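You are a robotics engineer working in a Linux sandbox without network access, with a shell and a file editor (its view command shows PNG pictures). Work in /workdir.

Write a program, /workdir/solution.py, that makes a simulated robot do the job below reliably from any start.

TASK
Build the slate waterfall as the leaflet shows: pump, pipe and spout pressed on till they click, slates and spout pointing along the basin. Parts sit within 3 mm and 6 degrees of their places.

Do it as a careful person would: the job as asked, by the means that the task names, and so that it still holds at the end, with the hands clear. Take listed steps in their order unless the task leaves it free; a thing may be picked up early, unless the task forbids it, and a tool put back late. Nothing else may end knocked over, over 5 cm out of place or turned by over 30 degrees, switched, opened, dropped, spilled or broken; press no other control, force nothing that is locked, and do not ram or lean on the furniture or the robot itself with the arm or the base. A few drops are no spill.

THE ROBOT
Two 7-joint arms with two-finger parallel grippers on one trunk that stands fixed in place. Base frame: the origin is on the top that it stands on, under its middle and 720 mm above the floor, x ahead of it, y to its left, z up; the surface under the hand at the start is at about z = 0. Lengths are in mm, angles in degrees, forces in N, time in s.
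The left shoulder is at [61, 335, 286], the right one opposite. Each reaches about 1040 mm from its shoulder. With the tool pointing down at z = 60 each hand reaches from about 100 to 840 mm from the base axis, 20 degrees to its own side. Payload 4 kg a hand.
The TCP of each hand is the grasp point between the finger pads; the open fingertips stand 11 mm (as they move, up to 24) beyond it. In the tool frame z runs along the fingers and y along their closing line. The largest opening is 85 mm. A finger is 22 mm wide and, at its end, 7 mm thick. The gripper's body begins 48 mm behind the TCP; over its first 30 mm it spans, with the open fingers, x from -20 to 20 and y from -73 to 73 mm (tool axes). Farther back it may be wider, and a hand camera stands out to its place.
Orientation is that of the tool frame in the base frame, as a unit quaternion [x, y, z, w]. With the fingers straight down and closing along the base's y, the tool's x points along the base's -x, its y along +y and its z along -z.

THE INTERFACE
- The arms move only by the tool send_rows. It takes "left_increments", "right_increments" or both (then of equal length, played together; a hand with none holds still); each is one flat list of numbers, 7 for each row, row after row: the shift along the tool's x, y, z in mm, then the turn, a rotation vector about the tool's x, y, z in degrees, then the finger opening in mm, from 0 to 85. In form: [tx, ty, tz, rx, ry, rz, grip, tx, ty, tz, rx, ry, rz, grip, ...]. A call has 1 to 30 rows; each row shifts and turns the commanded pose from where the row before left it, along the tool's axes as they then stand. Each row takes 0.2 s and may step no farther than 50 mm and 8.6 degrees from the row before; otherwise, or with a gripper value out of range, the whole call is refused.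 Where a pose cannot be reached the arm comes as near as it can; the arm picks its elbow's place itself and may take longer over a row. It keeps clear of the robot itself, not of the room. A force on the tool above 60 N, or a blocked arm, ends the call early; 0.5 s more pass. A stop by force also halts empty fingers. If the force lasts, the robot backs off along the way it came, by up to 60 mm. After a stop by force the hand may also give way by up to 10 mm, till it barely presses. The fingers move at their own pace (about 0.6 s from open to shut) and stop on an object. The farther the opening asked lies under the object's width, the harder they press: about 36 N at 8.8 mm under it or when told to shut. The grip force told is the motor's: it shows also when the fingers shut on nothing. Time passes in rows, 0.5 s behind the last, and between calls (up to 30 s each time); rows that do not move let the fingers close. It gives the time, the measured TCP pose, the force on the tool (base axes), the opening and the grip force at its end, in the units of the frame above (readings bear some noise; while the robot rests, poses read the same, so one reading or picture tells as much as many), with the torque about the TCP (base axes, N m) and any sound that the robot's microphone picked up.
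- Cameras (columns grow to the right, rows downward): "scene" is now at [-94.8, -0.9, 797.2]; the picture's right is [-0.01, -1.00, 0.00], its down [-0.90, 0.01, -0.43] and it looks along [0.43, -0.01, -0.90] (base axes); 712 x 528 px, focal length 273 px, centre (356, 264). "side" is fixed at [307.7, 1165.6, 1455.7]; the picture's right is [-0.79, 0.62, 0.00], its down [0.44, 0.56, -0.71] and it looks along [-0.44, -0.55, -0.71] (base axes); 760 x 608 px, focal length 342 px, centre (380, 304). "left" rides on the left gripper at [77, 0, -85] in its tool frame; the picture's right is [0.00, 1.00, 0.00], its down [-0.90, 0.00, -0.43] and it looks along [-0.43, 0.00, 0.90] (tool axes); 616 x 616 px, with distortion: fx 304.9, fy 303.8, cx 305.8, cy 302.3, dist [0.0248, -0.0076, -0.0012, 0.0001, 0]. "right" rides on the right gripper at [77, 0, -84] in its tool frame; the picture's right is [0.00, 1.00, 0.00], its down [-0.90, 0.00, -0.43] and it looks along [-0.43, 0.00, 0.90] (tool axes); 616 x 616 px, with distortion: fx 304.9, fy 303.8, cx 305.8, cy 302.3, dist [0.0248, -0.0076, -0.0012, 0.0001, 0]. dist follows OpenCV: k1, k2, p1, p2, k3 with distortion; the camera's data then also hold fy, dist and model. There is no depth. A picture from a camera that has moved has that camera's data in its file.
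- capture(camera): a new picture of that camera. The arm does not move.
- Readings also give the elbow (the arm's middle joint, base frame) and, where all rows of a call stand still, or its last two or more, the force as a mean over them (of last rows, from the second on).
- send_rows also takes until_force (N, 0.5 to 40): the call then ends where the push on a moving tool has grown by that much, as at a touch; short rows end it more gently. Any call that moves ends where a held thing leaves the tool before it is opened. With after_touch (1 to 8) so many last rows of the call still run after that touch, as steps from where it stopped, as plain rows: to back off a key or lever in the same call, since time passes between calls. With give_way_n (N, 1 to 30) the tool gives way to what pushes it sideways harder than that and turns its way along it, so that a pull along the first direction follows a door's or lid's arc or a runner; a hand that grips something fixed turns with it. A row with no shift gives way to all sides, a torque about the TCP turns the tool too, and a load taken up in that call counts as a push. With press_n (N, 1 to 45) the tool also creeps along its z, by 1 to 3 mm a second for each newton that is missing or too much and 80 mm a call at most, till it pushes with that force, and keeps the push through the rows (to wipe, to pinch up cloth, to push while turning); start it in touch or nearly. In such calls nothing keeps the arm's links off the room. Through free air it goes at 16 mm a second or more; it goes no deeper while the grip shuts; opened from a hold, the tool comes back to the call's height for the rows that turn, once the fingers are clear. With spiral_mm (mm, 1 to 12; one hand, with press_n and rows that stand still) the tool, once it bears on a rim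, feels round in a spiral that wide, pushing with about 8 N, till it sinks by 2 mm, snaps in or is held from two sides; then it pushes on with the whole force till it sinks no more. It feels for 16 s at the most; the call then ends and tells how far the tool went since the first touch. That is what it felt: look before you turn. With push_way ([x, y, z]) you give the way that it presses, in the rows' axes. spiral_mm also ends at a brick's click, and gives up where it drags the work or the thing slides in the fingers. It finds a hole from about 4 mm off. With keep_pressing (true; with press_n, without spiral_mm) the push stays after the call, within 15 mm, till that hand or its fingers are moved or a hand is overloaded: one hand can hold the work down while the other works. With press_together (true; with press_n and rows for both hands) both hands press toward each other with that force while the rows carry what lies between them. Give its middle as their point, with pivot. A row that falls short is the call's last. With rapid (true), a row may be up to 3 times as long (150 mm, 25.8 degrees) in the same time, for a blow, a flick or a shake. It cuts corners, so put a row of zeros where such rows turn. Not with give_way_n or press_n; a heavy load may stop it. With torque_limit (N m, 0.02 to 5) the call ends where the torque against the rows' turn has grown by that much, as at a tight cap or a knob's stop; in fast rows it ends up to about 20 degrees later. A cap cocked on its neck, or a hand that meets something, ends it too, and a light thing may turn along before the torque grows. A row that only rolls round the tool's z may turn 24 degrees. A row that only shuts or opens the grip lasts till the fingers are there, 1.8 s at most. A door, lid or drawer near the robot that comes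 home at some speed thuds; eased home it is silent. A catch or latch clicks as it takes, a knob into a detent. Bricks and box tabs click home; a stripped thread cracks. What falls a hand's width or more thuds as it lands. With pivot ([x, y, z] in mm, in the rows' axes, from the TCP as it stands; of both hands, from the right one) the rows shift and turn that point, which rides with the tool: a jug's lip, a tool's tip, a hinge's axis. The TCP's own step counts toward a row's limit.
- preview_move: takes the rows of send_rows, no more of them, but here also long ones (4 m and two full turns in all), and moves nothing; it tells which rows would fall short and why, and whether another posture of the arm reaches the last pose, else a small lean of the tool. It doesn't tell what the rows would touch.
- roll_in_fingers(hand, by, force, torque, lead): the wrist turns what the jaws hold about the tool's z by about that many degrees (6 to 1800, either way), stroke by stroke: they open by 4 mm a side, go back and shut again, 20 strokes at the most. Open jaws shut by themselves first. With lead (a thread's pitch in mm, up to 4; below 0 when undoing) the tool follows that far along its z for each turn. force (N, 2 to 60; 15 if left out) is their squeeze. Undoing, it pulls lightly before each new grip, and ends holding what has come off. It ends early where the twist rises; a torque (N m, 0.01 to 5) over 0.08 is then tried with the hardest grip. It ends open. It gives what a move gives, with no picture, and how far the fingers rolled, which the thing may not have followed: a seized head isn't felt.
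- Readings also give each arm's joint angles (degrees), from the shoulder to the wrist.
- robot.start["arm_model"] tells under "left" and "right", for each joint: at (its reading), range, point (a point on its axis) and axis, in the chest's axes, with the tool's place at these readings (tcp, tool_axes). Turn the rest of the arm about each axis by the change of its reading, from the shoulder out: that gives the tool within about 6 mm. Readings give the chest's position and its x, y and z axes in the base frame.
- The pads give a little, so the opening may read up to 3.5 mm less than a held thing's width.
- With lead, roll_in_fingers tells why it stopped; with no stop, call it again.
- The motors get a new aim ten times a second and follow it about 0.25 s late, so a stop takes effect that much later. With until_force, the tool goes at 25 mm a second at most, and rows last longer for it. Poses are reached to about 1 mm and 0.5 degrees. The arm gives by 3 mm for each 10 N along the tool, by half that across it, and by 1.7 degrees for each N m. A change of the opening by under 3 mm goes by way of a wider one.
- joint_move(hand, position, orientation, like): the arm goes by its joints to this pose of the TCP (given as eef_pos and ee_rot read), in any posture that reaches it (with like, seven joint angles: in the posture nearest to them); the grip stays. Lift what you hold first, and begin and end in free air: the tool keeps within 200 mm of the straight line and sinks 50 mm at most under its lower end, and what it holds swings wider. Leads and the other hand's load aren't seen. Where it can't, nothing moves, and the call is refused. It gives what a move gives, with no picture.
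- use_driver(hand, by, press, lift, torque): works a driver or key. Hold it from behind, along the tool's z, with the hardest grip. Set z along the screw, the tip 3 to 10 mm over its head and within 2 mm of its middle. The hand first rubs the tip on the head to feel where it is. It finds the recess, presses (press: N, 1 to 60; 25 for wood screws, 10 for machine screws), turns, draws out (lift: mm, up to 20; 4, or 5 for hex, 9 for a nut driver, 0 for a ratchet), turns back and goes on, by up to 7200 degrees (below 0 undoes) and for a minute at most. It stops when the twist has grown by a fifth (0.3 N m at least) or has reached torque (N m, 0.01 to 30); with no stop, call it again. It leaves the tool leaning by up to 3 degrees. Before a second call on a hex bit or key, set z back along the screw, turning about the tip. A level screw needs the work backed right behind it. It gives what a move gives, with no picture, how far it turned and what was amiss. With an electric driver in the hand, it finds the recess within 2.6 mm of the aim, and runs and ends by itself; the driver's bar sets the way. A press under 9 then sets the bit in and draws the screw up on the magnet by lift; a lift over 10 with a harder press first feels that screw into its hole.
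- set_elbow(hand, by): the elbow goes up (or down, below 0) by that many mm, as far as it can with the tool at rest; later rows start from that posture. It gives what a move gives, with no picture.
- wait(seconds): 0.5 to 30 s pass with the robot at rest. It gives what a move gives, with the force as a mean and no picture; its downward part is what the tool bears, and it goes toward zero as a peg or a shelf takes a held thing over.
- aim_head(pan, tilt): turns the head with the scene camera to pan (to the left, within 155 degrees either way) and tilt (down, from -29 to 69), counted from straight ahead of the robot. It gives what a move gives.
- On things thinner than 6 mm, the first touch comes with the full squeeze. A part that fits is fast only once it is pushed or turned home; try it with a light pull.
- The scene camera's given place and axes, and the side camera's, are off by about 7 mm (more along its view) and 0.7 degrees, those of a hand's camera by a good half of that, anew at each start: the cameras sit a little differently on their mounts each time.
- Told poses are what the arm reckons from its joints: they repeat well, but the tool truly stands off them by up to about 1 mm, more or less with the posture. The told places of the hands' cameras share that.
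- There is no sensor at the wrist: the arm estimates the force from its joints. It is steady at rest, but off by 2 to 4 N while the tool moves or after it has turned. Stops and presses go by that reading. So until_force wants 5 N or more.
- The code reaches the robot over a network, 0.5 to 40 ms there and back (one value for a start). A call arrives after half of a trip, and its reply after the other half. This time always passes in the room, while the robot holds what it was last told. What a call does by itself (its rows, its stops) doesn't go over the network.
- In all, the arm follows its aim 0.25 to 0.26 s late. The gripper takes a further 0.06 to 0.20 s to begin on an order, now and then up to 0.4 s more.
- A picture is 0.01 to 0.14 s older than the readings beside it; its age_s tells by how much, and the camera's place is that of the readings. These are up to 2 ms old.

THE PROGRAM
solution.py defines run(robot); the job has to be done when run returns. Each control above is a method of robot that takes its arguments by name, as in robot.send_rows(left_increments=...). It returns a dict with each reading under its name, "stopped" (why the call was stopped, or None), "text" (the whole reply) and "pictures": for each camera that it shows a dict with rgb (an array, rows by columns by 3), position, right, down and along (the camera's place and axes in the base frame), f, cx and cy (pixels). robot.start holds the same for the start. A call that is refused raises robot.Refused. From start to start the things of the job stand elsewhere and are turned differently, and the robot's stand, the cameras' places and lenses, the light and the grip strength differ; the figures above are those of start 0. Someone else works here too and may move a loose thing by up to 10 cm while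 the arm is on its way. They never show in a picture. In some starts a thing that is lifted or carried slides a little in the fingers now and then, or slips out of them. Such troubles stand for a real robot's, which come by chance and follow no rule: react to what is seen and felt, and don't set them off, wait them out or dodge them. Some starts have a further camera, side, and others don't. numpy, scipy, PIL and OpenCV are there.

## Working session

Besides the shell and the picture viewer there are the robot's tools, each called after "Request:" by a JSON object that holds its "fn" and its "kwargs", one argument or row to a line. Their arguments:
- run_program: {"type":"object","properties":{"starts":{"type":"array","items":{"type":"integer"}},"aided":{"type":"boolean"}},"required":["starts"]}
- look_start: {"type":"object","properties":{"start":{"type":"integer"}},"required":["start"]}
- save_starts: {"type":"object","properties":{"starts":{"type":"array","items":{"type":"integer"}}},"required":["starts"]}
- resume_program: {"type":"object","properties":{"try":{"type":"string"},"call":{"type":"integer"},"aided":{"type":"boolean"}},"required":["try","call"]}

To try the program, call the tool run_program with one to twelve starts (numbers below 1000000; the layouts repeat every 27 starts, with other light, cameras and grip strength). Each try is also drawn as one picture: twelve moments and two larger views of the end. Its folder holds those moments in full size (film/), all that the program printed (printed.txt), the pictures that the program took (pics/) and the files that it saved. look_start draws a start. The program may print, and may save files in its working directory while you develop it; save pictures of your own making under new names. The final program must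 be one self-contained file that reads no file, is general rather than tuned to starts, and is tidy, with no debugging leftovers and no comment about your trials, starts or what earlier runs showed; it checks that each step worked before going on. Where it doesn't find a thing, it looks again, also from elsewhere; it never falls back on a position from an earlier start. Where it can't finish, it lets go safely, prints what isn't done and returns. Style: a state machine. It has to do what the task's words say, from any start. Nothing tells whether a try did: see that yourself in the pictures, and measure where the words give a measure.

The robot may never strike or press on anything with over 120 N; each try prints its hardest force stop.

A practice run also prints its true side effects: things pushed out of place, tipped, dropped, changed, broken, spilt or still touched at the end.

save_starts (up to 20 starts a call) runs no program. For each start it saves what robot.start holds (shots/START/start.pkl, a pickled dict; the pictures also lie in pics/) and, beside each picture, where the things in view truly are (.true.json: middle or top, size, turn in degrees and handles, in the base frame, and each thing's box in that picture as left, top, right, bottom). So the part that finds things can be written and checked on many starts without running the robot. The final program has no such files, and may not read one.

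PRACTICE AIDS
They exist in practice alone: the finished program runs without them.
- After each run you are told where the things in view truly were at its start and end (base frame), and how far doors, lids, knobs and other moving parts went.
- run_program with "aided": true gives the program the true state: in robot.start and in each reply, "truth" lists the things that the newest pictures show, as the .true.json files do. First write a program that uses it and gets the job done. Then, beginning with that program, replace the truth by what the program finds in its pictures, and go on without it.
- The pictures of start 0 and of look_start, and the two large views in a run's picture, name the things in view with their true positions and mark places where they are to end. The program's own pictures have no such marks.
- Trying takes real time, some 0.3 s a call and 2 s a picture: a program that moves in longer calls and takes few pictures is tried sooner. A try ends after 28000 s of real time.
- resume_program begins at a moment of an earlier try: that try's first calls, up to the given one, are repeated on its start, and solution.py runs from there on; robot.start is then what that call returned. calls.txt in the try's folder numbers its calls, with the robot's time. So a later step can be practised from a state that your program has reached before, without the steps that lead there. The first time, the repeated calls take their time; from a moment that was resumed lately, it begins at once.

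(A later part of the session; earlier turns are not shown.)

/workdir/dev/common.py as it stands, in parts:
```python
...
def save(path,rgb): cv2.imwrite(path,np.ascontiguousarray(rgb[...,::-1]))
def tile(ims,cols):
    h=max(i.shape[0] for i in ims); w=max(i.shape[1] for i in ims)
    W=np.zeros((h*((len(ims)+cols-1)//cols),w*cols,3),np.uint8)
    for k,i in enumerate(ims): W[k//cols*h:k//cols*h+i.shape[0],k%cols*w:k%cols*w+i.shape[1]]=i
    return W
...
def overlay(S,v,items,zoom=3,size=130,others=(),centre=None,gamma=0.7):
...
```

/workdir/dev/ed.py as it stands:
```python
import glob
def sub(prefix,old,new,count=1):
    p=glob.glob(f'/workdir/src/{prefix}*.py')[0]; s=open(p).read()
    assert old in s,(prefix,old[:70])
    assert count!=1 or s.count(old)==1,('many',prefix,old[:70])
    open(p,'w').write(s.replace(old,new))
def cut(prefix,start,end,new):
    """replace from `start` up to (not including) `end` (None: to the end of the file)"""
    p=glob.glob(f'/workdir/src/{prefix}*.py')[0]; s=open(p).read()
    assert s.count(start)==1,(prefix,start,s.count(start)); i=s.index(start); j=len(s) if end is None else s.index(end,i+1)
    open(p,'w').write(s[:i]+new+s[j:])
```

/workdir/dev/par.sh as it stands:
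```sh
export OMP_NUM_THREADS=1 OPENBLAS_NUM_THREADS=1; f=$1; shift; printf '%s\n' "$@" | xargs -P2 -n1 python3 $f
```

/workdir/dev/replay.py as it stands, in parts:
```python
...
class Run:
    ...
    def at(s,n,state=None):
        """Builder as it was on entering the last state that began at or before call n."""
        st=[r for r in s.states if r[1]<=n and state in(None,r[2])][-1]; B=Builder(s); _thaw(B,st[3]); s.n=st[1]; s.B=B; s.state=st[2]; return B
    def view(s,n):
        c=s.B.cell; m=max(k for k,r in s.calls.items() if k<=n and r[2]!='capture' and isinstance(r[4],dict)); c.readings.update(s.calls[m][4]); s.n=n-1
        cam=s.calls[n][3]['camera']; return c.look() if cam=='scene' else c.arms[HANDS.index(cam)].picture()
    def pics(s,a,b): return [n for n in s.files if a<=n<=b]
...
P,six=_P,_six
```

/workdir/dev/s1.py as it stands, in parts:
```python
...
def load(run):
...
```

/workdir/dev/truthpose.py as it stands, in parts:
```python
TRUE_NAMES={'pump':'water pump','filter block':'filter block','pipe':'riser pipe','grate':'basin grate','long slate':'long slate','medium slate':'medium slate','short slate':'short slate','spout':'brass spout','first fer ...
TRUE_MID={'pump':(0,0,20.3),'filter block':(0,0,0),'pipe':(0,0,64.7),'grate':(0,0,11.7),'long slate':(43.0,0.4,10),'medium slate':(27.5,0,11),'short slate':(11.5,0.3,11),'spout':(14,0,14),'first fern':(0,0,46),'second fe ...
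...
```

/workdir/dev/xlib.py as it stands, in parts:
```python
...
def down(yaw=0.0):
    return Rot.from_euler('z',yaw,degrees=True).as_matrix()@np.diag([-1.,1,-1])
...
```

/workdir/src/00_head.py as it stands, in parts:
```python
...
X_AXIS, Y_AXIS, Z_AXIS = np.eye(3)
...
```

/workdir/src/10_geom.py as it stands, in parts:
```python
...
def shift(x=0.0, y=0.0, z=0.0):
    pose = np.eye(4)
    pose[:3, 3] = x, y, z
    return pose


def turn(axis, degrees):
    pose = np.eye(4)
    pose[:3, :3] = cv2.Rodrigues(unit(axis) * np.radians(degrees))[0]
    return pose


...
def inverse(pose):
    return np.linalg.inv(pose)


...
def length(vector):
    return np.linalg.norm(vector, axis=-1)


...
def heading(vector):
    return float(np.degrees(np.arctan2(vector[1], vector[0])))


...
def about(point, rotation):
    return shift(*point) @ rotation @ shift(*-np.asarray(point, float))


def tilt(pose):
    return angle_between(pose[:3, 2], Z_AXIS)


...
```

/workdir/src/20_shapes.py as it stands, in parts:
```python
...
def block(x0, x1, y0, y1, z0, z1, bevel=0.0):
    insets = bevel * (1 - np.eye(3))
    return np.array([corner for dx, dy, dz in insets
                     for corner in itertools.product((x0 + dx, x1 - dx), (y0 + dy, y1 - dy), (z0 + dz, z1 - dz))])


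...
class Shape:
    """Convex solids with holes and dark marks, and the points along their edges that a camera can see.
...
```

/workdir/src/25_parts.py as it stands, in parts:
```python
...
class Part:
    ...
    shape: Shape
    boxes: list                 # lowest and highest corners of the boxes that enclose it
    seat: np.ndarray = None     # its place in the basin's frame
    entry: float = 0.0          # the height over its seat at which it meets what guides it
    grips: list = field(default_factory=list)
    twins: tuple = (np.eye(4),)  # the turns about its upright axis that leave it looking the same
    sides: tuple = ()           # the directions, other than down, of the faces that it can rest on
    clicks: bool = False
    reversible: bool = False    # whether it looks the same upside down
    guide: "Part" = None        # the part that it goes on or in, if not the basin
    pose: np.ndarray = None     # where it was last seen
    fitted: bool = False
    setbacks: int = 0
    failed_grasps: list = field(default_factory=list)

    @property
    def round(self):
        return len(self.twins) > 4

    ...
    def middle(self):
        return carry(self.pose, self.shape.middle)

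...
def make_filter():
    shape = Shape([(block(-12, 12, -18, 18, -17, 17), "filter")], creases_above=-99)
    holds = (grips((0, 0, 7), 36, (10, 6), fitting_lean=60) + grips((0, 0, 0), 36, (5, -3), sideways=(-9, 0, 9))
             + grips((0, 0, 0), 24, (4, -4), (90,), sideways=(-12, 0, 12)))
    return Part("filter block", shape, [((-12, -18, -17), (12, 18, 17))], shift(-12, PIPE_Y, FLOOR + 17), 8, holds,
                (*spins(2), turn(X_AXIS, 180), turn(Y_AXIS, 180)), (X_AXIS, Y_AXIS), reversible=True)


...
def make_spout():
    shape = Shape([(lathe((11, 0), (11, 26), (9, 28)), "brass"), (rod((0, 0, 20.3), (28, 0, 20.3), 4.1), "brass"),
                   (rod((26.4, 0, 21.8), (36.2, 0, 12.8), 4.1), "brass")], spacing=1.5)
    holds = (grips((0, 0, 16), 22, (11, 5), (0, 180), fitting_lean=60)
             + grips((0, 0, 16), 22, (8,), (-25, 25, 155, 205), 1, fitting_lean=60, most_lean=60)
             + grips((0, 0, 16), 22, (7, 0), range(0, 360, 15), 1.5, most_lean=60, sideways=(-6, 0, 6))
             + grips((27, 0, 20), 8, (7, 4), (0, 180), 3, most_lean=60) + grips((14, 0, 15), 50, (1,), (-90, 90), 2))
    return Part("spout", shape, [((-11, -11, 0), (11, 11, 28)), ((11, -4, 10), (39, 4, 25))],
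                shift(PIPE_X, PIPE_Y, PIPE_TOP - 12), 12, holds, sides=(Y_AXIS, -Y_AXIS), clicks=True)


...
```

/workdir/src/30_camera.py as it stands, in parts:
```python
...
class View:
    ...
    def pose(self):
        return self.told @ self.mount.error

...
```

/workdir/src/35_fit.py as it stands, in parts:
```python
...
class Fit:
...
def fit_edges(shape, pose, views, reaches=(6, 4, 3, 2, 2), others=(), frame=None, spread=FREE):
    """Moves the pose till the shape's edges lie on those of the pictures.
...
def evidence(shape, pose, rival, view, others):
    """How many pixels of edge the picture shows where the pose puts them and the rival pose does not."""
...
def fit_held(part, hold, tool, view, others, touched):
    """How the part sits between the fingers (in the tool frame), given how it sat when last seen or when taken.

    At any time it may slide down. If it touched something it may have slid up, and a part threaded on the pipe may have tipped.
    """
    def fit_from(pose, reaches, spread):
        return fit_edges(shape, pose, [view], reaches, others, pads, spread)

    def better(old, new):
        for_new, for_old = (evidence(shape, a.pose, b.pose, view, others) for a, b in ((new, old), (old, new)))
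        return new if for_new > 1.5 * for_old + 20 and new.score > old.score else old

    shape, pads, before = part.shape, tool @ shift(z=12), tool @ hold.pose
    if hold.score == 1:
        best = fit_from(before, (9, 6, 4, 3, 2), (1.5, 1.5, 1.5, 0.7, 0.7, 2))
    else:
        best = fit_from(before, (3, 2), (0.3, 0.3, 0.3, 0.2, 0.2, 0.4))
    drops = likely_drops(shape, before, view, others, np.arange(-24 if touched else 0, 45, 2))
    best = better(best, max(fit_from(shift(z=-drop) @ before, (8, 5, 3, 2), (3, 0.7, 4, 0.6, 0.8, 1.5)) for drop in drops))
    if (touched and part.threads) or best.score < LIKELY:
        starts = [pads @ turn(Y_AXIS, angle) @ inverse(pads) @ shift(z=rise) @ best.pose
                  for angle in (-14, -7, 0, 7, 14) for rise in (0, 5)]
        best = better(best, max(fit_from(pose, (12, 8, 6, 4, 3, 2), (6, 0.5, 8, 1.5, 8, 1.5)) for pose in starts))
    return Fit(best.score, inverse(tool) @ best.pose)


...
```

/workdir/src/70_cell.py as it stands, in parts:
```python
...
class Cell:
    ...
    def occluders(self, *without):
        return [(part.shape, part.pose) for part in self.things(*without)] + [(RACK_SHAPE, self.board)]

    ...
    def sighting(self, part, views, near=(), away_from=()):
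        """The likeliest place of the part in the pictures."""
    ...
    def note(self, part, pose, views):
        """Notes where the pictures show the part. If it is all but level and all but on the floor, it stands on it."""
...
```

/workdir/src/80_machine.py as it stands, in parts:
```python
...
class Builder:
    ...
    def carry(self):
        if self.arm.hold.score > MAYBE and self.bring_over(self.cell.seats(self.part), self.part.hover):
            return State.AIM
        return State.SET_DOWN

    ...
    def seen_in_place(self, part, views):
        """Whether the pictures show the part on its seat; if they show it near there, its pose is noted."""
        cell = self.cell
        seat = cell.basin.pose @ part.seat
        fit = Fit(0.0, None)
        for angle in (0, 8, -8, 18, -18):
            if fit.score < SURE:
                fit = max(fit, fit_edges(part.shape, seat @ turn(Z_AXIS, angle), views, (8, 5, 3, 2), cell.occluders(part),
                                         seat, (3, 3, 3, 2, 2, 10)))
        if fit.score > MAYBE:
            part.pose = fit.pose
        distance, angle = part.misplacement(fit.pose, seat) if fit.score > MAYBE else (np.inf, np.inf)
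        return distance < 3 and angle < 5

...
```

View /tmp/a.png

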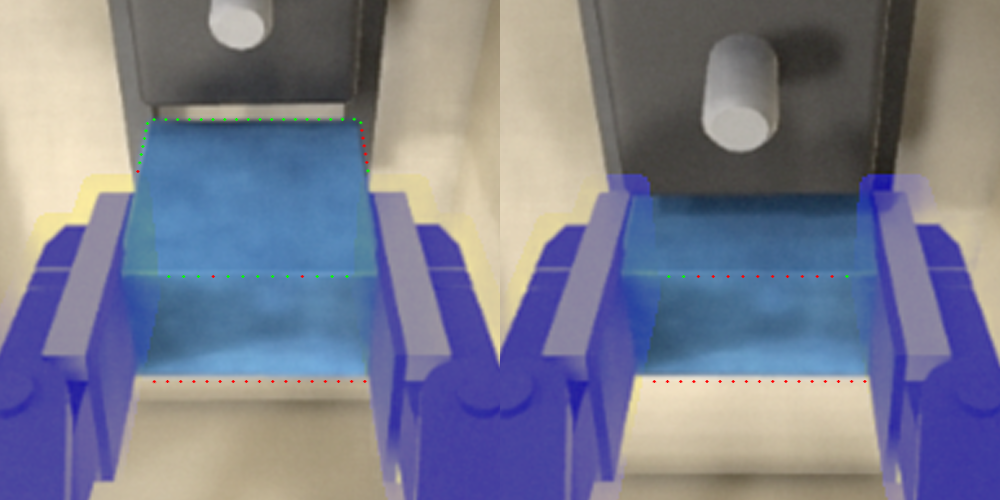

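```bash
cd /workdir/dev; sed -n 1,119p ../src/20_shapes.py; cat > c4.py <<'E'
from replay import *
shapes={(b,):Shape([(block(-12,12,-18,18,-17,17,bevel=b),'filter')],creases_above=-99) for b in (0,0.6,1.2)}
shapes.update({(0,s):Shape([(block(-12+s,12-s,-18+s,18-s,-17+s,17-s),'filter')],creases_above=-99) for s in (0.25,0.5)})
res={k:[] for k in shapes}
for name in sorted(os.listdir('../runs')):
    if name[:3]!='015' or name[-2:]=='55': continue
    R=Run(name)
    for k,st in enumerate(R.states[:-1]):
        if st[2] not in('LOWER',): continue
        B=R.at(st[1],st[2]); a=B.arm
        if B.part.name!='filter block': continue
        vs=[R.view(n) for n in R.pics(st[1]+1,R.states[k+1][1])]
        for key,sh in shapes.items():
            h=a.hold.pose; row=[]
            for i,v in enumerate(vs[:2]):
                tool=v.told@inverse(a.camera); f=fit_edges(sh,tool@h,[v],(3,2),B.cell.occluders(),tool@shift(z=12),(1.5,1.5,1.5,.7,.7,2) if i==0 else (.3,.3,.3,.2,.2,.4)); h=inverse(tool)@f.pose; row.append(f.score)
            res[key].append(row)
for k,v in res.items(): print(k,np.array(v).T)
E
python3 c4.py
```

```text
# ---------------------------------------------------------------- shapes

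def ring(radius, z, x=0.0, y=0.0, sides=32):
    angles = np.linspace(0, 2 * np.pi, sides, endpoint=False)
    return np.c_[x + radius * np.cos(angles), y + radius * np.sin(angles), np.full(sides, float(z))]


def oblong(x0, x1, y0, y1, z):
    return np.array([(x0, y0, z), (x1, y0, z), (x1, y1, z), (x0, y1, z)], float)


def block(x0, x1, y0, y1, z0, z1, bevel=0.0):
    insets = bevel * (1 - np.eye(3))
    return np.array([corner for dx, dy, dz in insets
                     for corner in itertools.product((x0 + dx, x1 - dx), (y0 + dy, y1 - dy), (z0 + dz, z1 - dz))])


def lathe(*profile):
    return np.vstack([ring(radius, z) for radius, z in profile])


def rod(start, end, radius):
    span = np.subtract(end, start)
    return carry(shift(*start) @ swing(Z_AXIS, span), lathe((radius, 0), (radius, length(span))))


def sphere_points(count):
    z, angle = np.linspace(-1, 1, count + 2)[1:-1], np.arange(count) * np.pi * (3 - np.sqrt(5))
    return np.c_[np.sqrt(1 - z * z) * np.cos(angle), np.sqrt(1 - z * z) * np.sin(angle), z]


SIGHT_LINES = sphere_points(240)
OUTLINE, CREASE, MARK = range(3)


class Shape:
    """Convex solids with holes and dark marks, and the points along their edges that a camera can see.

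    Each edge point lies between two faces. It is on the outline where just one of them faces the camera;
    creases and the borders of marks also show where both do. `sharp` tells which points are worth measuring.
    """

    def __init__(self, solids, holes=(), marks=(), spacing=2.0, creases_above=np.inf, sharp=lambda x, y, z: z == z):
        self.solids = [(np.asarray(corners, float), colour) for corners, colour in solids]
        self.colours = np.array([colour for _, colour in solids])
        self.corners = np.vstack([corners for corners, _ in self.solids])
        self.middle = (self.corners.min(axis=0) + self.corners.max(axis=0)) / 2
        self.radius = float(length(self.corners - self.middle).max())
        hulls = [ConvexHull(corners) for corners, _ in self.solids]
        self.planes = [np.unique(hull.equations.round(5), axis=0) for hull in hulls]
        edges = [edge for index, hull in enumerate(hulls) for edge in self.hull_edges(hull, index, creases_above)]
        for loop, face, kind in [(loop, face, OUTLINE) for loop, face in holes] + [(m, Z_AXIS, MARK) for m in marks]:
            for a, b in zip(loop, np.roll(loop, -1, axis=0)):
                inward = unit(np.cross(Z_AXIS, b - a))
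                edges.append((a, b, face, face if kind == MARK else inward, inward, kind, 0))
        rows = []
        for a, b, first, second, outward, kind, solid in edges:
            count = max(1, round(length(b - a) / spacing))
            rows += [(*(a + (b - a) * (i + 0.5) / count), *unit(b - a), *first, *second, *outward, kind, solid,
                      length(b - a) / count) for i in range(count)]
        rows = np.array(rows)
        buried = np.zeros(len(rows), bool)
        for index, planes in enumerate(self.planes):
            depth = (rows[:, :3] @ planes[:, :3].T + planes[:, 3]).max(axis=1)
            buried |= (depth < 0.05) & (rows[:, 16] != index) & (rows[:, 15] != MARK)
        rows = rows[~buried]
        self.points, self.tangents, self.first, self.second, self.outward = np.split(rows[:, :15], 5, axis=1)
        self.kinds, self.solid_of, self.spans = rows[:, 15].astype(int), rows[:, 16].astype(int), rows[:, 17]
        self.sharp = sharp(*self.points.T)

    @staticmethod
    def hull_edges(hull, index, creases_above):
        normals = hull.equations[:, :3]
        for face, neighbours in enumerate(hull.neighbors):
            for opposite, other in enumerate(neighbours):
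                bend = normals[face] @ normals[other]
                if other > face and bend < 1 - 1e-6:
                    a, b = hull.points[np.delete(hull.simplices[face], opposite)]
                    kind = CREASE if bend < 0.5 and min(a[2], b[2]) > creases_above else OUTLINE
                    yield a, b, normals[face], normals[other], unit(normals[face] + normals[other]), kind, index

    def hides(self, points, eye, grown=0.0, colours=None):
        """Which of the points (in the shape's frame) the solids, or those of the points' colours, hide from the eye."""
        hidden = np.zeros(len(points), bool)
        for planes, colour in zip(self.planes, self.colours):
            here = points @ planes[:, :3].T + planes[:, 3] - grown
            there = planes[:, :3] @ eye + planes[:, 3] - grown
            crossing = here / np.where(np.abs(here - there) < 1e-9, 1e-9, here - there)
            enters = np.where(here > 0, np.where(there > 0, 2.0, crossing), 0.0).max(axis=1)
            leaves = np.where((here <= 0) & (there > 0), crossing, 1.0).min(axis=1)
            hidden |= (enters < leaves) & (True if colours is None else colours == colour)
        return hidden

    def seen_from(self, eye):
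        """Indices of the edge points that show from the eye, and which of them are on the outline."""
        sight = eye - self.points
        first, second = (np.sum(sight * normals, axis=1) > 0 for normals in (self.first, self.second))
        index = np.flatnonzero((first != second) | (first & (self.kinds != OUTLINE)))
        index = index[~self.hides(self.points[index], eye, -0.05)]
        return index, (first != second)[index]

    @cached_property
    def outlines(self):
        """For each of SIGHT_LINES: points spread over the outline, the directions out of it, and their solids."""
        indices, directions = [], []
        for sight in SIGHT_LINES:
            eye = self.middle + 300 * sight
            index, outline = self.seen_from(eye)
            index = index[outline]
            across = np.cross(self.tangents[index], unit(eye - self.points[index]))
            across *= np.sign(np.sum(across * self.outward[index], axis=1))[:, None]
            open_ = ~self.hides(2 * (self.points[index] + 3 * unit(across)) - eye, eye, 0, self.colours[self.solid_of[index]])
            reach = np.cumsum(self.spans[index] * length(across) * open_)
            chosen = np.searchsorted(reach, (np.arange(40) + 0.5) / 40 * reach[-1])
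            indices.append(index[chosen])
            directions.append(unit(across[chosen]))
        return self.points[indices], np.array(directions), self.solid_of[indices]


(0,) [[0.86 0.63 0.77 0.81 0.74 0.65 0.72 0.77 0.73 0.74 0.78 0.87]
 [0.69 0.69 0.82 0.93 0.82 0.57 0.92 0.79 0.87 0.81 0.82 0.13]]
(0.6,) [[0.93 0.9  0.92 0.95 0.92 0.89 0.89 0.91 0.93 0.91 0.94 0.93]
 [0.98 0.98 0.95 0.98 0.98 0.97 0.99 0.99 0.99 0.98 0.96 0.25]]
(1.2,) [[0.89 0.86 0.7  0.78 0.74 0.78 0.8  0.84 0.75 0.7  0.78 0.66]
 [0.98 0.98 0.76 0.96 0.96 0.97 0.97 0.99 0.97 0.97 0.86 0.23]]
(0, 0.25) [[0.91 0.81 0.75 0.85 0.83 0.8  0.84 0.85 0.76 0.74 0.89 0.85]
 [0.72 0.67 0.69 0.82 0.73 0.78 0.79 0.76 0.71 0.75 0.75 0.29]]
(0, 0.5) [[0.76 0.78 0.55 0.69 0.7  0.75 0.83 0.78 0.65 0.68 0.81 0.63]
 [0.69 0.76 0.37 0.54 0.67 0.67 0.9  0.85 0.58 0.73 0.73 0.23]]
```

```bash
cd /workdir/dev; cat truthpose.py; cat > sreg.py <<'E'
# sreg.py RUN : re-run the LOCATE sightings of the parts named in $PART
from replay import *
exec(open('/workdir/dev/truthpose.py').read())
for name in sys.argv[1:]:
    R=Run(name)
    for k,st in enumerate(R.states[:-1]):
        if st[2]!='LOCATE': continue
        B=R.at(st[1],st[2]); p=B.part; c=B.cell
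        if os.environ.get('PART','') not in p.name or p.pose is None: continue
        ns=R.pics(st[1]+1,R.states[k+1][1])[-2:]; vs=[R.view(n) for n in ns]
        f=c.sighting(p,vs,near=[p.middle]); c.note(p,f.pose,vs); m=carry(p.pose,TRUE_MID[p.name])
        T=[t for t in R.calls[ns[-1]][4].get('truth',[]) if t['name']==TRUE_NAMES[p.name] and 'centre' in t]; t=min(T,key=lambda t:length(m-t['centre']))
        print(name[-2:],p.name[:6],f'{f.score:.2f}',(m-t['centre']).round(1),f"dyaw {(heading(p.pose[:3,0])-t.get('yaw',0)+90)%180-90:.1f} tilt {tilt(p.pose):.1f}/{t.get('tilt')}")
E
PART=filter bash par.sh sreg.py $(ls ../runs | grep -E '^015') | sort > /tmp/s1.txt
python3 - <<'E'
from ed import *
sub('25','''Shape([(block(-12, 12, -18, 18, -17, 17), "filter")], creases_above=-99)''','''Shape([(block(-12, 12, -18, 18, -17, 17, bevel=0.6), "filter")])''')
E
PART=filter bash par.sh sreg.py $(ls ../runs | grep -E '^015') | sort > /tmp/s2.txt; paste /tmp/s1.txt /tmp/s2.txt
```

```text
TRUE_NAMES={'pump':'water pump','filter block':'filter block','pipe':'riser pipe','grate':'basin grate','long slate':'long slate','medium slate':'medium slate','short slate':'short slate','spout':'brass spout','first fern':'potted button fern','second fern':'potted button fern','basin':'waterfall basin'}
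TRUE_MID={'pump':(0,0,20.3),'filter block':(0,0,0),'pipe':(0,0,64.7),'grate':(0,0,11.7),'long slate':(43.0,0.4,10),'medium slate':(27.5,0,11),'short slate':(11.5,0.3,11),'spout':(14,0,14),'first fern':(0,0,46),'second fern':(0,0,46),'basin':(0,0,28)}
def true_thing(truth,name):
    c=[t for t in truth if t['name']==TRUE_NAMES[name]]
    if not c: return None
    return c[-1] if name=='second fern' else c[0]
def true_pose(truth,name):
    t=true_thing(truth,name)
    return None if t is None else shift(*t['centre'])@turn(Z_AXIS,t['yaw'])@shift(*-np.array(TRUE_MID[name]))
56 filter 0.78 [-1.   0.1  0. ] dyaw 0.2 tilt 0.0/0	56 filter 0.86 [-0.8  0.   0. ] dyaw 0.3 tilt 0.0/0
58 filter 0.82 [ 0.6 -1.1 -0.5] dyaw 0.1 tilt 0.0/0	58 filter 0.90 [ 0.7 -1.1 -0.5] dyaw 0.1 tilt 0.0/0
58 filter 0.83 [ 0.3 -0.1 -0.5] dyaw -0.9 tilt 0.0/0	58 filter 0.94 [ 0.3 -0.2 -0.5] dyaw -0.7 tilt 0.0/0
59 filter 0.81 [0.1 0.1 0.3] dyaw -0.3 tilt 0.0/0	59 filter 0.85 [0.1 0.1 0.3] dyaw -0.3 tilt 0.0/0
60 filter 0.90 [-0.2  0.  -0.4] dyaw -0.3 tilt 0.0/0	60 filter 0.94 [-0.2  0.1 -0.4] dyaw -0.3 tilt 0.0/0
61 filter 0.73 [-0.1  0.1  0.3] dyaw -76.9 tilt 89.9/90	61 filter 0.82 [-0.1  0.1  0.6] dyaw 61.9 tilt 89.9/90
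61 filter 0.78 [-0.5 -0.7 -0.6] dyaw 66.2 tilt 89.9/90	61 filter 0.84 [-0.4 -0.7 -0.3] dyaw -10.6 tilt 89.7/90
61 filter 0.86 [-0.   0.2  0.2] dyaw -0.5 tilt 0.0/180	61 filter 0.92 [-0.1  0.2  0.2] dyaw -0.2 tilt 0.0/180
64 filter 0.72 [-0.8 -0.5 -0.6] dyaw 0.5 tilt 0.0/0	64 filter 0.86 [-0.8  0.5 -0.6] dyaw -0.3 tilt 0.0/0
64 filter 0.73 [-0.8  0.6 -0.6] dyaw -0.3 tilt 0.0/0	64 filter 0.87 [-0.5 -0.7 -0.6] dyaw 0.9 tilt 0.0/0
64 filter 0.85 [-0.2  0.1 -0.6] dyaw 0.6 tilt 0.0/0	64 filter 0.92 [-0.1  0.3 -0.6] dyaw 0.5 tilt 0.0/0
65 filter 0.67 [ 0.1 -0.2 -0.3] dyaw 3.4 tilt 89.6/90	65 filter 0.74 [ 0.1 -0.3 -0.2] dyaw -9.8 tilt 87.7/90
65 filter 0.88 [-0.5  0.  -0. ] dyaw 0.5 tilt 0.0/180	65 filter 0.95 [-0.4 -0.2 -0. ] dyaw 0.5 tilt 0.0/180
67 filter 0.86 [ 0.1  0.2 -0.5] dyaw 0.1 tilt 0.0/0	67 filter 0.95 [ 0.1  0.2 -0.5] dyaw 0.4 tilt 0.0/0
69 filter 0.86 [0.1 0.1 1.3] dyaw -0.1 tilt 0.0/0	69 filter 0.93 [0.2 0.1 1.3] dyaw -0.0 tilt 0.0/0
70 filter 0.82 [-0.3  0.5 -0.3] dyaw 0.3 tilt 0.0/0	70 filter 0.90 [-0.3  0.1 -0.3] dyaw 0.4 tilt 0.0/0
70 filter 0.82 [-0.4  0.1 -0.3] dyaw 0.3 tilt 0.0/0	70 filter 0.93 [-0.4  0.5 -0.3] dyaw 0.1 tilt 0.0/0
78 filter 0.76 [ 0.   0.5 -0.6] dyaw 0.3 tilt 20.3/21	78 filter 0.89 [ 0.2  0.3 -0.3] dyaw 0.1 tilt 21.1/21
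78 filter 0.78 [-0.2  0.6 -1.1] dyaw 0.0 tilt 20.8/21	78 filter 0.89 [ 0.2  0.5 -0.5] dyaw 0.0 tilt 21.0/21
78 filter 0.86 [-0.2 -0.3 -0.2] dyaw -0.0 tilt 0.0/0	78 filter 0.94 [ 0.1  0.6 -0.2] dyaw 0.2 tilt 0.0/0
78 filter 0.88 [ 0.   0.7 -0.2] dyaw 0.1 tilt 0.0/0	78 filter 0.95 [-0.2 -0.2 -0.2] dyaw -0.1 tilt 0.0/0
```

```bash
cd /workdir/dev; grep -A1 -h -E "^(CARRY|SET_DOWN) filter" ../runs/01[0125]*/trace.txt | grep -o " w[0-9.]*" | sort | uniq -c | tr '\n' ' '; cat > c5.py <<'E'
from replay import *
A=Shape([(block(-12,12,-18,18,-17,17),'filter')],creases_above=-99)
for name in sys.argv[1:]:
    R=Run(name)
    for k,st in enumerate(R.states[:-1]):
        if st[2] not in('LOCATE','VERIFY'): continue
        B=R.at(R.states[k+1][1],R.states[k+1][2]); p=B.part; c=B.cell
        if 'filter' not in p.name or p.pose is None: continue
        ns=R.pics(st[1]+1,R.states[k+1][1])[-2:]; vs=[R.view(n) for n in ns]; out=[]
        for sh in (A,p.shape):
            out+=[fit_edges(sh,p.pose@turn(X_AXIS,a),vs,(8,6,4,3,2),c.occluders(p)).score for a in (0,90)]
        print(name[-2:],st[2][0],np.round(out,2),end=' | ')
    print()
E
bash par.sh c5.py $(ls ../runs | grep -E '^015')
```

```text
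      1  w       1  w23.9       1  w24.1       9  w35.9       6  w36.0 
58 L [0.84 0.67 0.94 0.73] | 58 L [0.85 0.73 0.92 0.78] | 58 V [0.85 0.73 0.94 0.82] | 
56 L [0.79 0.71 0.88 0.7 ] | 56 V [0.92 0.78 0.96 0.86] | 
59 L [0.82 0.74 0.85 0.7 ] | 59 V [0.9  0.77 0.91 0.71] | 
60 L [0.9  0.76 0.94 0.8 ] | 60 V [0.88 0.75 0.96 0.85] | 
61 L [0.82 0.71 0.91 0.66] | 61 L [0.86 0.7  0.94 0.67] | 61 L [0.87 0.71 0.93 0.77] | 61 V [0.92 0.77 0.96 0.83] | 
64 L [0.86 0.7  0.94 0.78] | 64 L [0.75 0.69 0.87 0.66] | 64 L [0.77 0.76 0.89 0.74] | 64 V [0.87 0.78 0.93 0.85] | 
67 L [0.87 0.66 0.95 0.68] | 67 V [0.87 0.74 0.95 0.83] | 
65 L [0.74 0.52 0.82 0.52] | 65 L [0.88 0.7  0.95 0.82] | 65 V [0.92 0.77 0.95 0.76] | 
69 L [0.87 0.79 0.93 0.86] | 69 V [0.88 0.73 0.94 0.81] | 
70 L [0.85 0.79 0.92 0.88] | 70 L [0.85 0.73 0.94 0.8 ] | 70 V [0.92 0.79 0.92 0.78] | 
78 L [0.84 0.73 0.95 0.8 ] | 78 L [0.81 0.72 0.95 0.77] | 78 L [0.9  0.76 0.95 0.88] | 78 L [0.86 0.8  0.95 0.85] | 78 V [0.9  0.75 0.95 0.85] | 
```

```bash
cd /workdir/dev; python3 - <<'E'
from ed import *
sub('25','''    reversible: bool = False    # whether it looks the same upside down
''','''    reversible: bool = False    # whether it looks the same upside down
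    rolls: bool = False         # whether it has a heading, but is round where the fingers hold it
''')
sub('25','sides=(Y_AXIS, -Y_AXIS), clicks=True)','sides=(Y_AXIS, -Y_AXIS), clicks=True, rolls=True)')
sub('35','''    return Fit(best.score, inverse(tool) @ best.pose)
''','''    if part.rolls:
        best = better(best, max(fit_edges(shape, best.pose @ turn(Z_AXIS, angle), [view], (6, 4, 3, 2), others,
                                          best.pose @ shift(z=shape.middle[2]), (0.7, 0.7, 0.7, 0.5, 3, 5)) for angle in range(-15, 16, 5)))
    return Fit(best.score, inverse(tool) @ best.pose)
''')
sub('35','At any time it may slide down. If','At any time it may slide down or roll. If')
sub('80','return distance < 3 and angle < 5','return distance < 2.8 and angle < 4.5')
E
cat > c6.py <<'E'
from replay import *
for name in sys.argv[1:]:
    R=Run(name); hold=None; out=[]
    for k,st in enumerate(R.states[:-1]):
        if st[2] not in('CARRY','AIM','LOWER'): continue
        B=R.at(st[1],st[2]); a=B.arm
        if a.load is None or a.load.name!='spout': continue
        a.load.rolls=True
        if st[2]=='CARRY': hold=a.hold
        for n in R.pics(st[1]+1,R.states[k+1][1]):
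            v=R.view(n); tool=v.told@inverse(a.camera); hold=fit_held(a.load,hold,tool,v,B.cell.occluders(),False)
            t=[t for t in R.calls[n][4]['truth'] if t['name']=='brass spout'][0]; p=tool@hold.pose
            out.append(f"{hold.score:.2f} y{heading(p[:3,0]):.0f}/{t['yaw']:.0f} t{tilt(p):.0f}/{t['tilt']}")
    print(name,' | '.join(out))
E
bash par.sh c6.py $(ls ../runs | grep -E '^01[125]') 2>&1 | grep y-
```

```text
011_start54 0.89 y-22/-21 t0/0 | 0.74 y-91/-90 t0/0 | 0.79 y-91/-90 t0/0 | 0.70 y-91/-90 t0/0 | 0.72 y-91/-90 t0/0
011_start68 0.83 y162/162 t0/0 | 0.81 y-91/-91 t0/0 | 0.74 y-91/-91 t0/0 | 0.72 y-91/-91 t0/0 | 0.82 y-90/-90 t0/0
011_start77 0.79 y-64/-64 t0/0 | 0.74 y-90/-90 t0/0 | 0.75 y-90/-90 t0/0 | 0.70 y-90/-90 t0/0 | 0.71 y-90/-90 t0/0
012_start57 0.72 y120/120 t0/0 | 0.83 y-90/-90 t0/0 | 0.85 y-90/-90 t0/0 | 0.86 y-90/-90 t0/0 | 0.85 y-90/-90 t0/0
012_start62 0.74 y42/42 t0/0 | 0.69 y-90/-90 t0/0 | 0.71 y-90/-90 t0/0 | 0.81 y-90/-90 t0/0 | 0.71 y-90/-90 t0/0
012_start63 0.87 y-150/-150 t0/0 | 0.86 y-91/-91 t0/0 | 0.83 y-91/-91 t0/0 | 0.85 y-91/-91 t0/0 | 0.85 y-90/-90 t0/0
012_start72 0.84 y-103/-103 t0/1 | 0.81 y-90/-90 t0/1 | 0.71 y-90/-90 t0/1 | 0.68 y-90/-90 t0/1 | 0.81 y-90/-90 t0/1
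015_start56 0.76 y-90/-89 t0/0 | 0.70 y-90/-89 t0/0 | 0.66 y-90/-89 t0/0 | 0.75 y-91/-90 t0/0
015_start58 0.69 y-90/-91 t0/0 | 0.68 y-90/-91 t0/0 | 0.69 y-90/-91 t0/0 | 0.70 y-90/-91 t0/0
015_start59 0.73 y-91/-90 t0/0 | 0.83 y-91/-90 t0/0 | 0.83 y-91/-90 t0/0 | 0.74 y-91/-90 t0/0
015_start60 0.72 y-90/-90 t0/0 | 0.67 y-90/-90 t0/0 | 0.79 y-90/-90 t0/0 | 0.70 y-90/-90 t0/0
015_start61 0.76 y-86/-86 t0/2 | 0.82 y-86/-86 t0/2 | 0.70 y-86/-86 t0/2 | 0.74 y-87/-86 t0/2
015_start64 0.67 y-90/-90 t0/1 | 0.69 y-90/-90 t0/1 | 0.66 y-90/-90 t0/1 | 0.66 y-90/-90 t0/1
015_start65 0.56 y-90/-98 t0/6 | 0.57 y-90/-98 t0/6 | 0.58 y-90/-98 t0/6 | 0.57 y-90/-98 t0/6 | 0.69 y-90/-90 t0/0 | 0.67 y-90/-90 t0/0 | 0.70 y-90/-90 t0/0 | 0.70 y-90/-90 t0/0
015_start67 0.77 y-90/-90 t0/0 | 0.70 y-90/-90 t0/0 | 0.68 y-90/-90 t0/0 | 0.78 y-90/-90 t0/0
015_start69 0.59 y-90/-91 t0/1 | 0.63 y-90/-91 t0/1 | 0.60 y-90/-91 t0/1 | 0.63 y-90/-91 t0/0
015_start70 0.89 y-90/-91 t0/1 | 0.84 y-90/-91 t0/1 | 0.84 y-90/-91 t0/1 | 0.89 y-90/-91 t0/1
015_start78 0.87 y-90/-90 t0/1 | 0.88 y-90/-91 t0/1 | 0.89 y-90/-90 t0/1 | 0.87 y-90/-90 t0/1
```

```bash
cd /workdir/dev; cat > c7.py <<'E'
from replay import *
R=Run('015_start65'); ims=[]
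for n in (369,371,375):
    B=R.at(n-1); a=B.arm; v=R.view(n); tool=v.told@inverse(a.camera); sh=a.load.shape; o=B.cell.occluders(); p=tool@a.hold.pose
    f0=fit_edges(sh,p,[v],(),o); print(n,f0.score); fs=[]
    for angle in (-15,-10,-5,0,5):
        f=fit_edges(sh,p@turn(Z_AXIS,angle),[v],(6,4,3,2),o,p@shift(z=14),(.7,.7,.7,.5,3,5)); fs.append(f)
        print('  ',angle,round(f.score,2),six(inverse(p)@f.pose),round(evidence(sh,f.pose,p,v,o)),round(evidence(sh,p,f.pose,v,o)))
    ims.append(overlay(S,v,[(sh,max(fs).pose)],zoom=3,size=170))
save('/tmp/a.png',tile(ims,3))
E
python3 c7.py
```

```text
369 0.5493605339905178
   -15 0.54 [-0.1, 0.0, -0.1, -0.0, 0.2, -14.7] 12 15
   -10 0.57 [-0.1, 0.0, -0.1, -0.0, 0.1, -9.3] 20 15
   -5 0.54 [-0.2, -0.1, -0.1, -0.0, 0.2, -6.5] 14 15
   0 0.59 [-0.1, -0.0, -0.1, 0.0, 0.2, -0.5] 0 0
   5 0.5 [-0.1, -0.0, -0.1, 0.0, 0.2, 4.9] 6 14
371 0.5627894490911799
   -15 0.54 [-0.1, 0.0, -0.1, -0.0, 0.2, -14.5] 9 15
   -10 0.6 [-0.1, 0.0, -0.1, -0.0, 0.1, -9.2] 24 15
   -5 0.59 [-0.2, -0.1, -0.1, -0.0, 0.2, -6.7] 19 15
   0 0.58 [-0.1, -0.0, -0.1, 0.0, 0.2, 0.0] 0 0
   5 0.52 [-0.1, -0.0, -0.1, 0.0, 0.2, 4.7] 6 15
375 0.5681213408887673
   -15 0.55 [-0.1, -0.0, -0.0, -0.0, 0.2, -14.7] 12 15
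   -10 0.57 [-0.1, 0.0, -0.0, -0.0, 0.1, -9.2] 21 15
   -5 0.55 [-0.2, -0.1, -0.1, -0.0, 0.3, -6.6] 17 15
   0 0.59 [-0.1, -0.0, -0.0, 0.0, 0.2, -0.5] 0 0
   5 0.49 [-0.1, -0.0, -0.0, 0.0, 0.2, 4.6] 6 14
```

View /tmp/a.png

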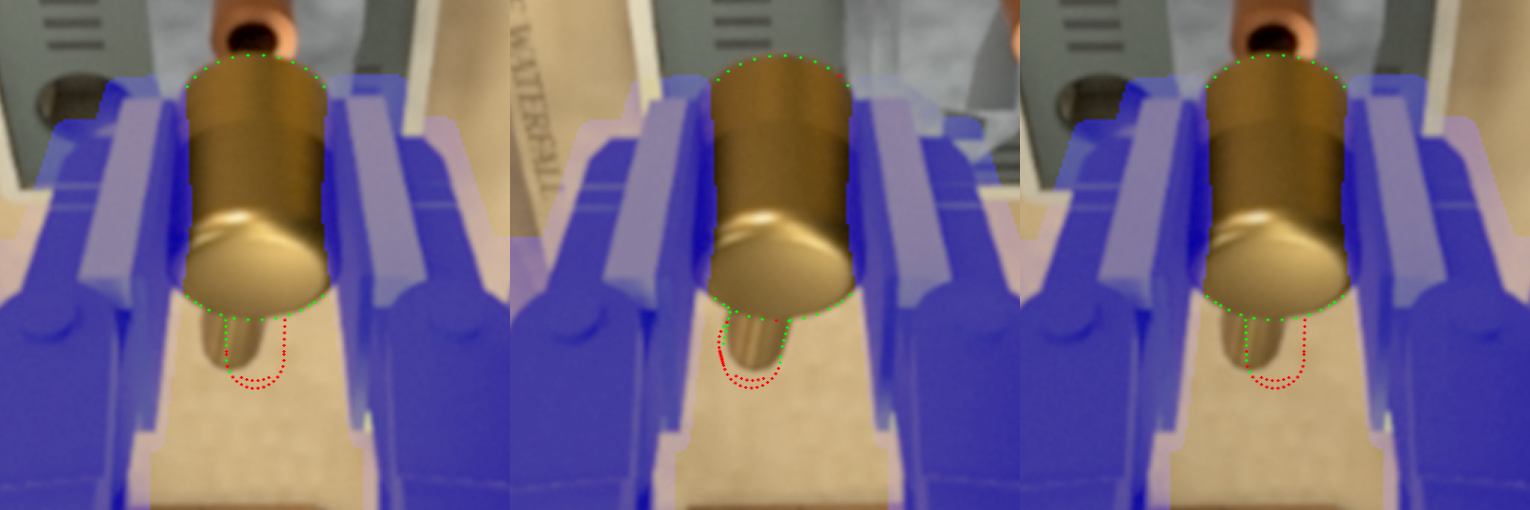

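```bash
cd /workdir/dev; python3 - <<'E'
from ed import *
cut('35','    if part.rolls:','    return Fit(best.score, inverse(tool)','''    if part.rolls:
        waist = (0, 0, shape.middle[2])
        starts = [best.pose @ about(waist, turn(Z_AXIS, angle) @ turn(Y_AXIS, nod)) for angle in range(-15, 16, 5) for nod in (0, 6)]
        best = better(best, max(fit_edges(shape, pose, [view], (6, 4, 3, 2), others, pose @ shift(*waist), (1, 1, 1, 0.5, 3, 5))
                                for pose in starts))
''')
E
bash par.sh c6.py $(ls ../runs | grep -E '^01[125]') 2>&1 | grep y- | cut -c1-110
```

```text
011_start54 0.89 y-22/-21 t0/0 | 0.74 y-91/-90 t0/0 | 0.79 y-91/-90 t0/0 | 0.70 y-91/-90 t0/0 | 0.72 y-91/-90 
011_start68 0.83 y162/162 t0/0 | 0.81 y-91/-91 t0/0 | 0.74 y-91/-91 t0/0 | 0.72 y-91/-91 t0/0 | 0.82 y-90/-90 
011_start77 0.79 y-64/-64 t0/0 | 0.74 y-90/-90 t0/0 | 0.75 y-90/-90 t0/0 | 0.70 y-90/-90 t0/0 | 0.71 y-90/-90 
012_start57 0.72 y120/120 t0/0 | 0.83 y-90/-90 t0/0 | 0.85 y-90/-90 t0/0 | 0.86 y-90/-90 t0/0 | 0.85 y-90/-90 
012_start62 0.74 y42/42 t0/0 | 0.69 y-90/-90 t0/0 | 0.71 y-90/-90 t0/0 | 0.81 y-90/-90 t0/0 | 0.71 y-90/-90 t0
012_start63 0.87 y-150/-150 t0/0 | 0.86 y-91/-91 t0/0 | 0.83 y-91/-91 t0/0 | 0.85 y-91/-91 t0/0 | 0.85 y-90/-9
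012_start72 0.84 y-103/-103 t0/1 | 0.81 y-90/-90 t0/1 | 0.71 y-90/-90 t0/1 | 0.68 y-90/-90 t0/1 | 0.81 y-90/-9
015_start56 0.76 y-90/-89 t0/0 | 0.70 y-90/-89 t0/0 | 0.66 y-90/-89 t0/0 | 0.75 y-91/-90 t0/0
015_start58 0.69 y-90/-91 t0/0 | 0.68 y-90/-91 t0/0 | 0.69 y-90/-91 t0/0 | 0.70 y-90/-91 t0/0
015_start59 0.73 y-91/-90 t0/0 | 0.83 y-91/-90 t0/0 | 0.83 y-91/-90 t0/0 | 0.74 y-91/-90 t0/0
015_start60 0.72 y-90/-90 t0/0 | 0.67 y-90/-90 t0/0 | 0.79 y-90/-90 t0/0 | 0.70 y-90/-90 t0/0
015_start61 0.76 y-86/-86 t0/2 | 0.83 y-86/-86 t0/2 | 0.71 y-86/-86 t0/2 | 0.74 y-86/-86 t0/2
015_start64 0.67 y-90/-90 t0/1 | 0.69 y-90/-90 t0/1 | 0.66 y-90/-90 t0/1 | 0.66 y-90/-90 t0/1
015_start67 0.77 y-90/-90 t0/0 | 0.70 y-90/-90 t0/0 | 0.68 y-90/-90 t0/0 | 0.78 y-90/-90 t0/0
015_start65 0.56 y-90/-98 t0/6 | 0.83 y-98/-98 t6/6 | 0.80 y-98/-98 t6/6 | 0.80 y-98/-98 t6/6 | 0.69 y-90/-90 
015_start69 0.59 y-90/-91 t0/1 | 0.63 y-90/-91 t0/1 | 0.60 y-90/-91 t0/1 | 0.63 y-90/-91 t0/0
015_start70 0.89 y-90/-91 t0/1 | 0.84 y-90/-91 t0/1 | 0.84 y-90/-91 t0/1 | 0.89 y-90/-91 t0/1
015_start78 0.87 y-90/-90 t0/1 | 0.88 y-90/-91 t0/1 | 0.89 y-90/-90 t0/1 | 0.87 y-90/-90 t0/1
```

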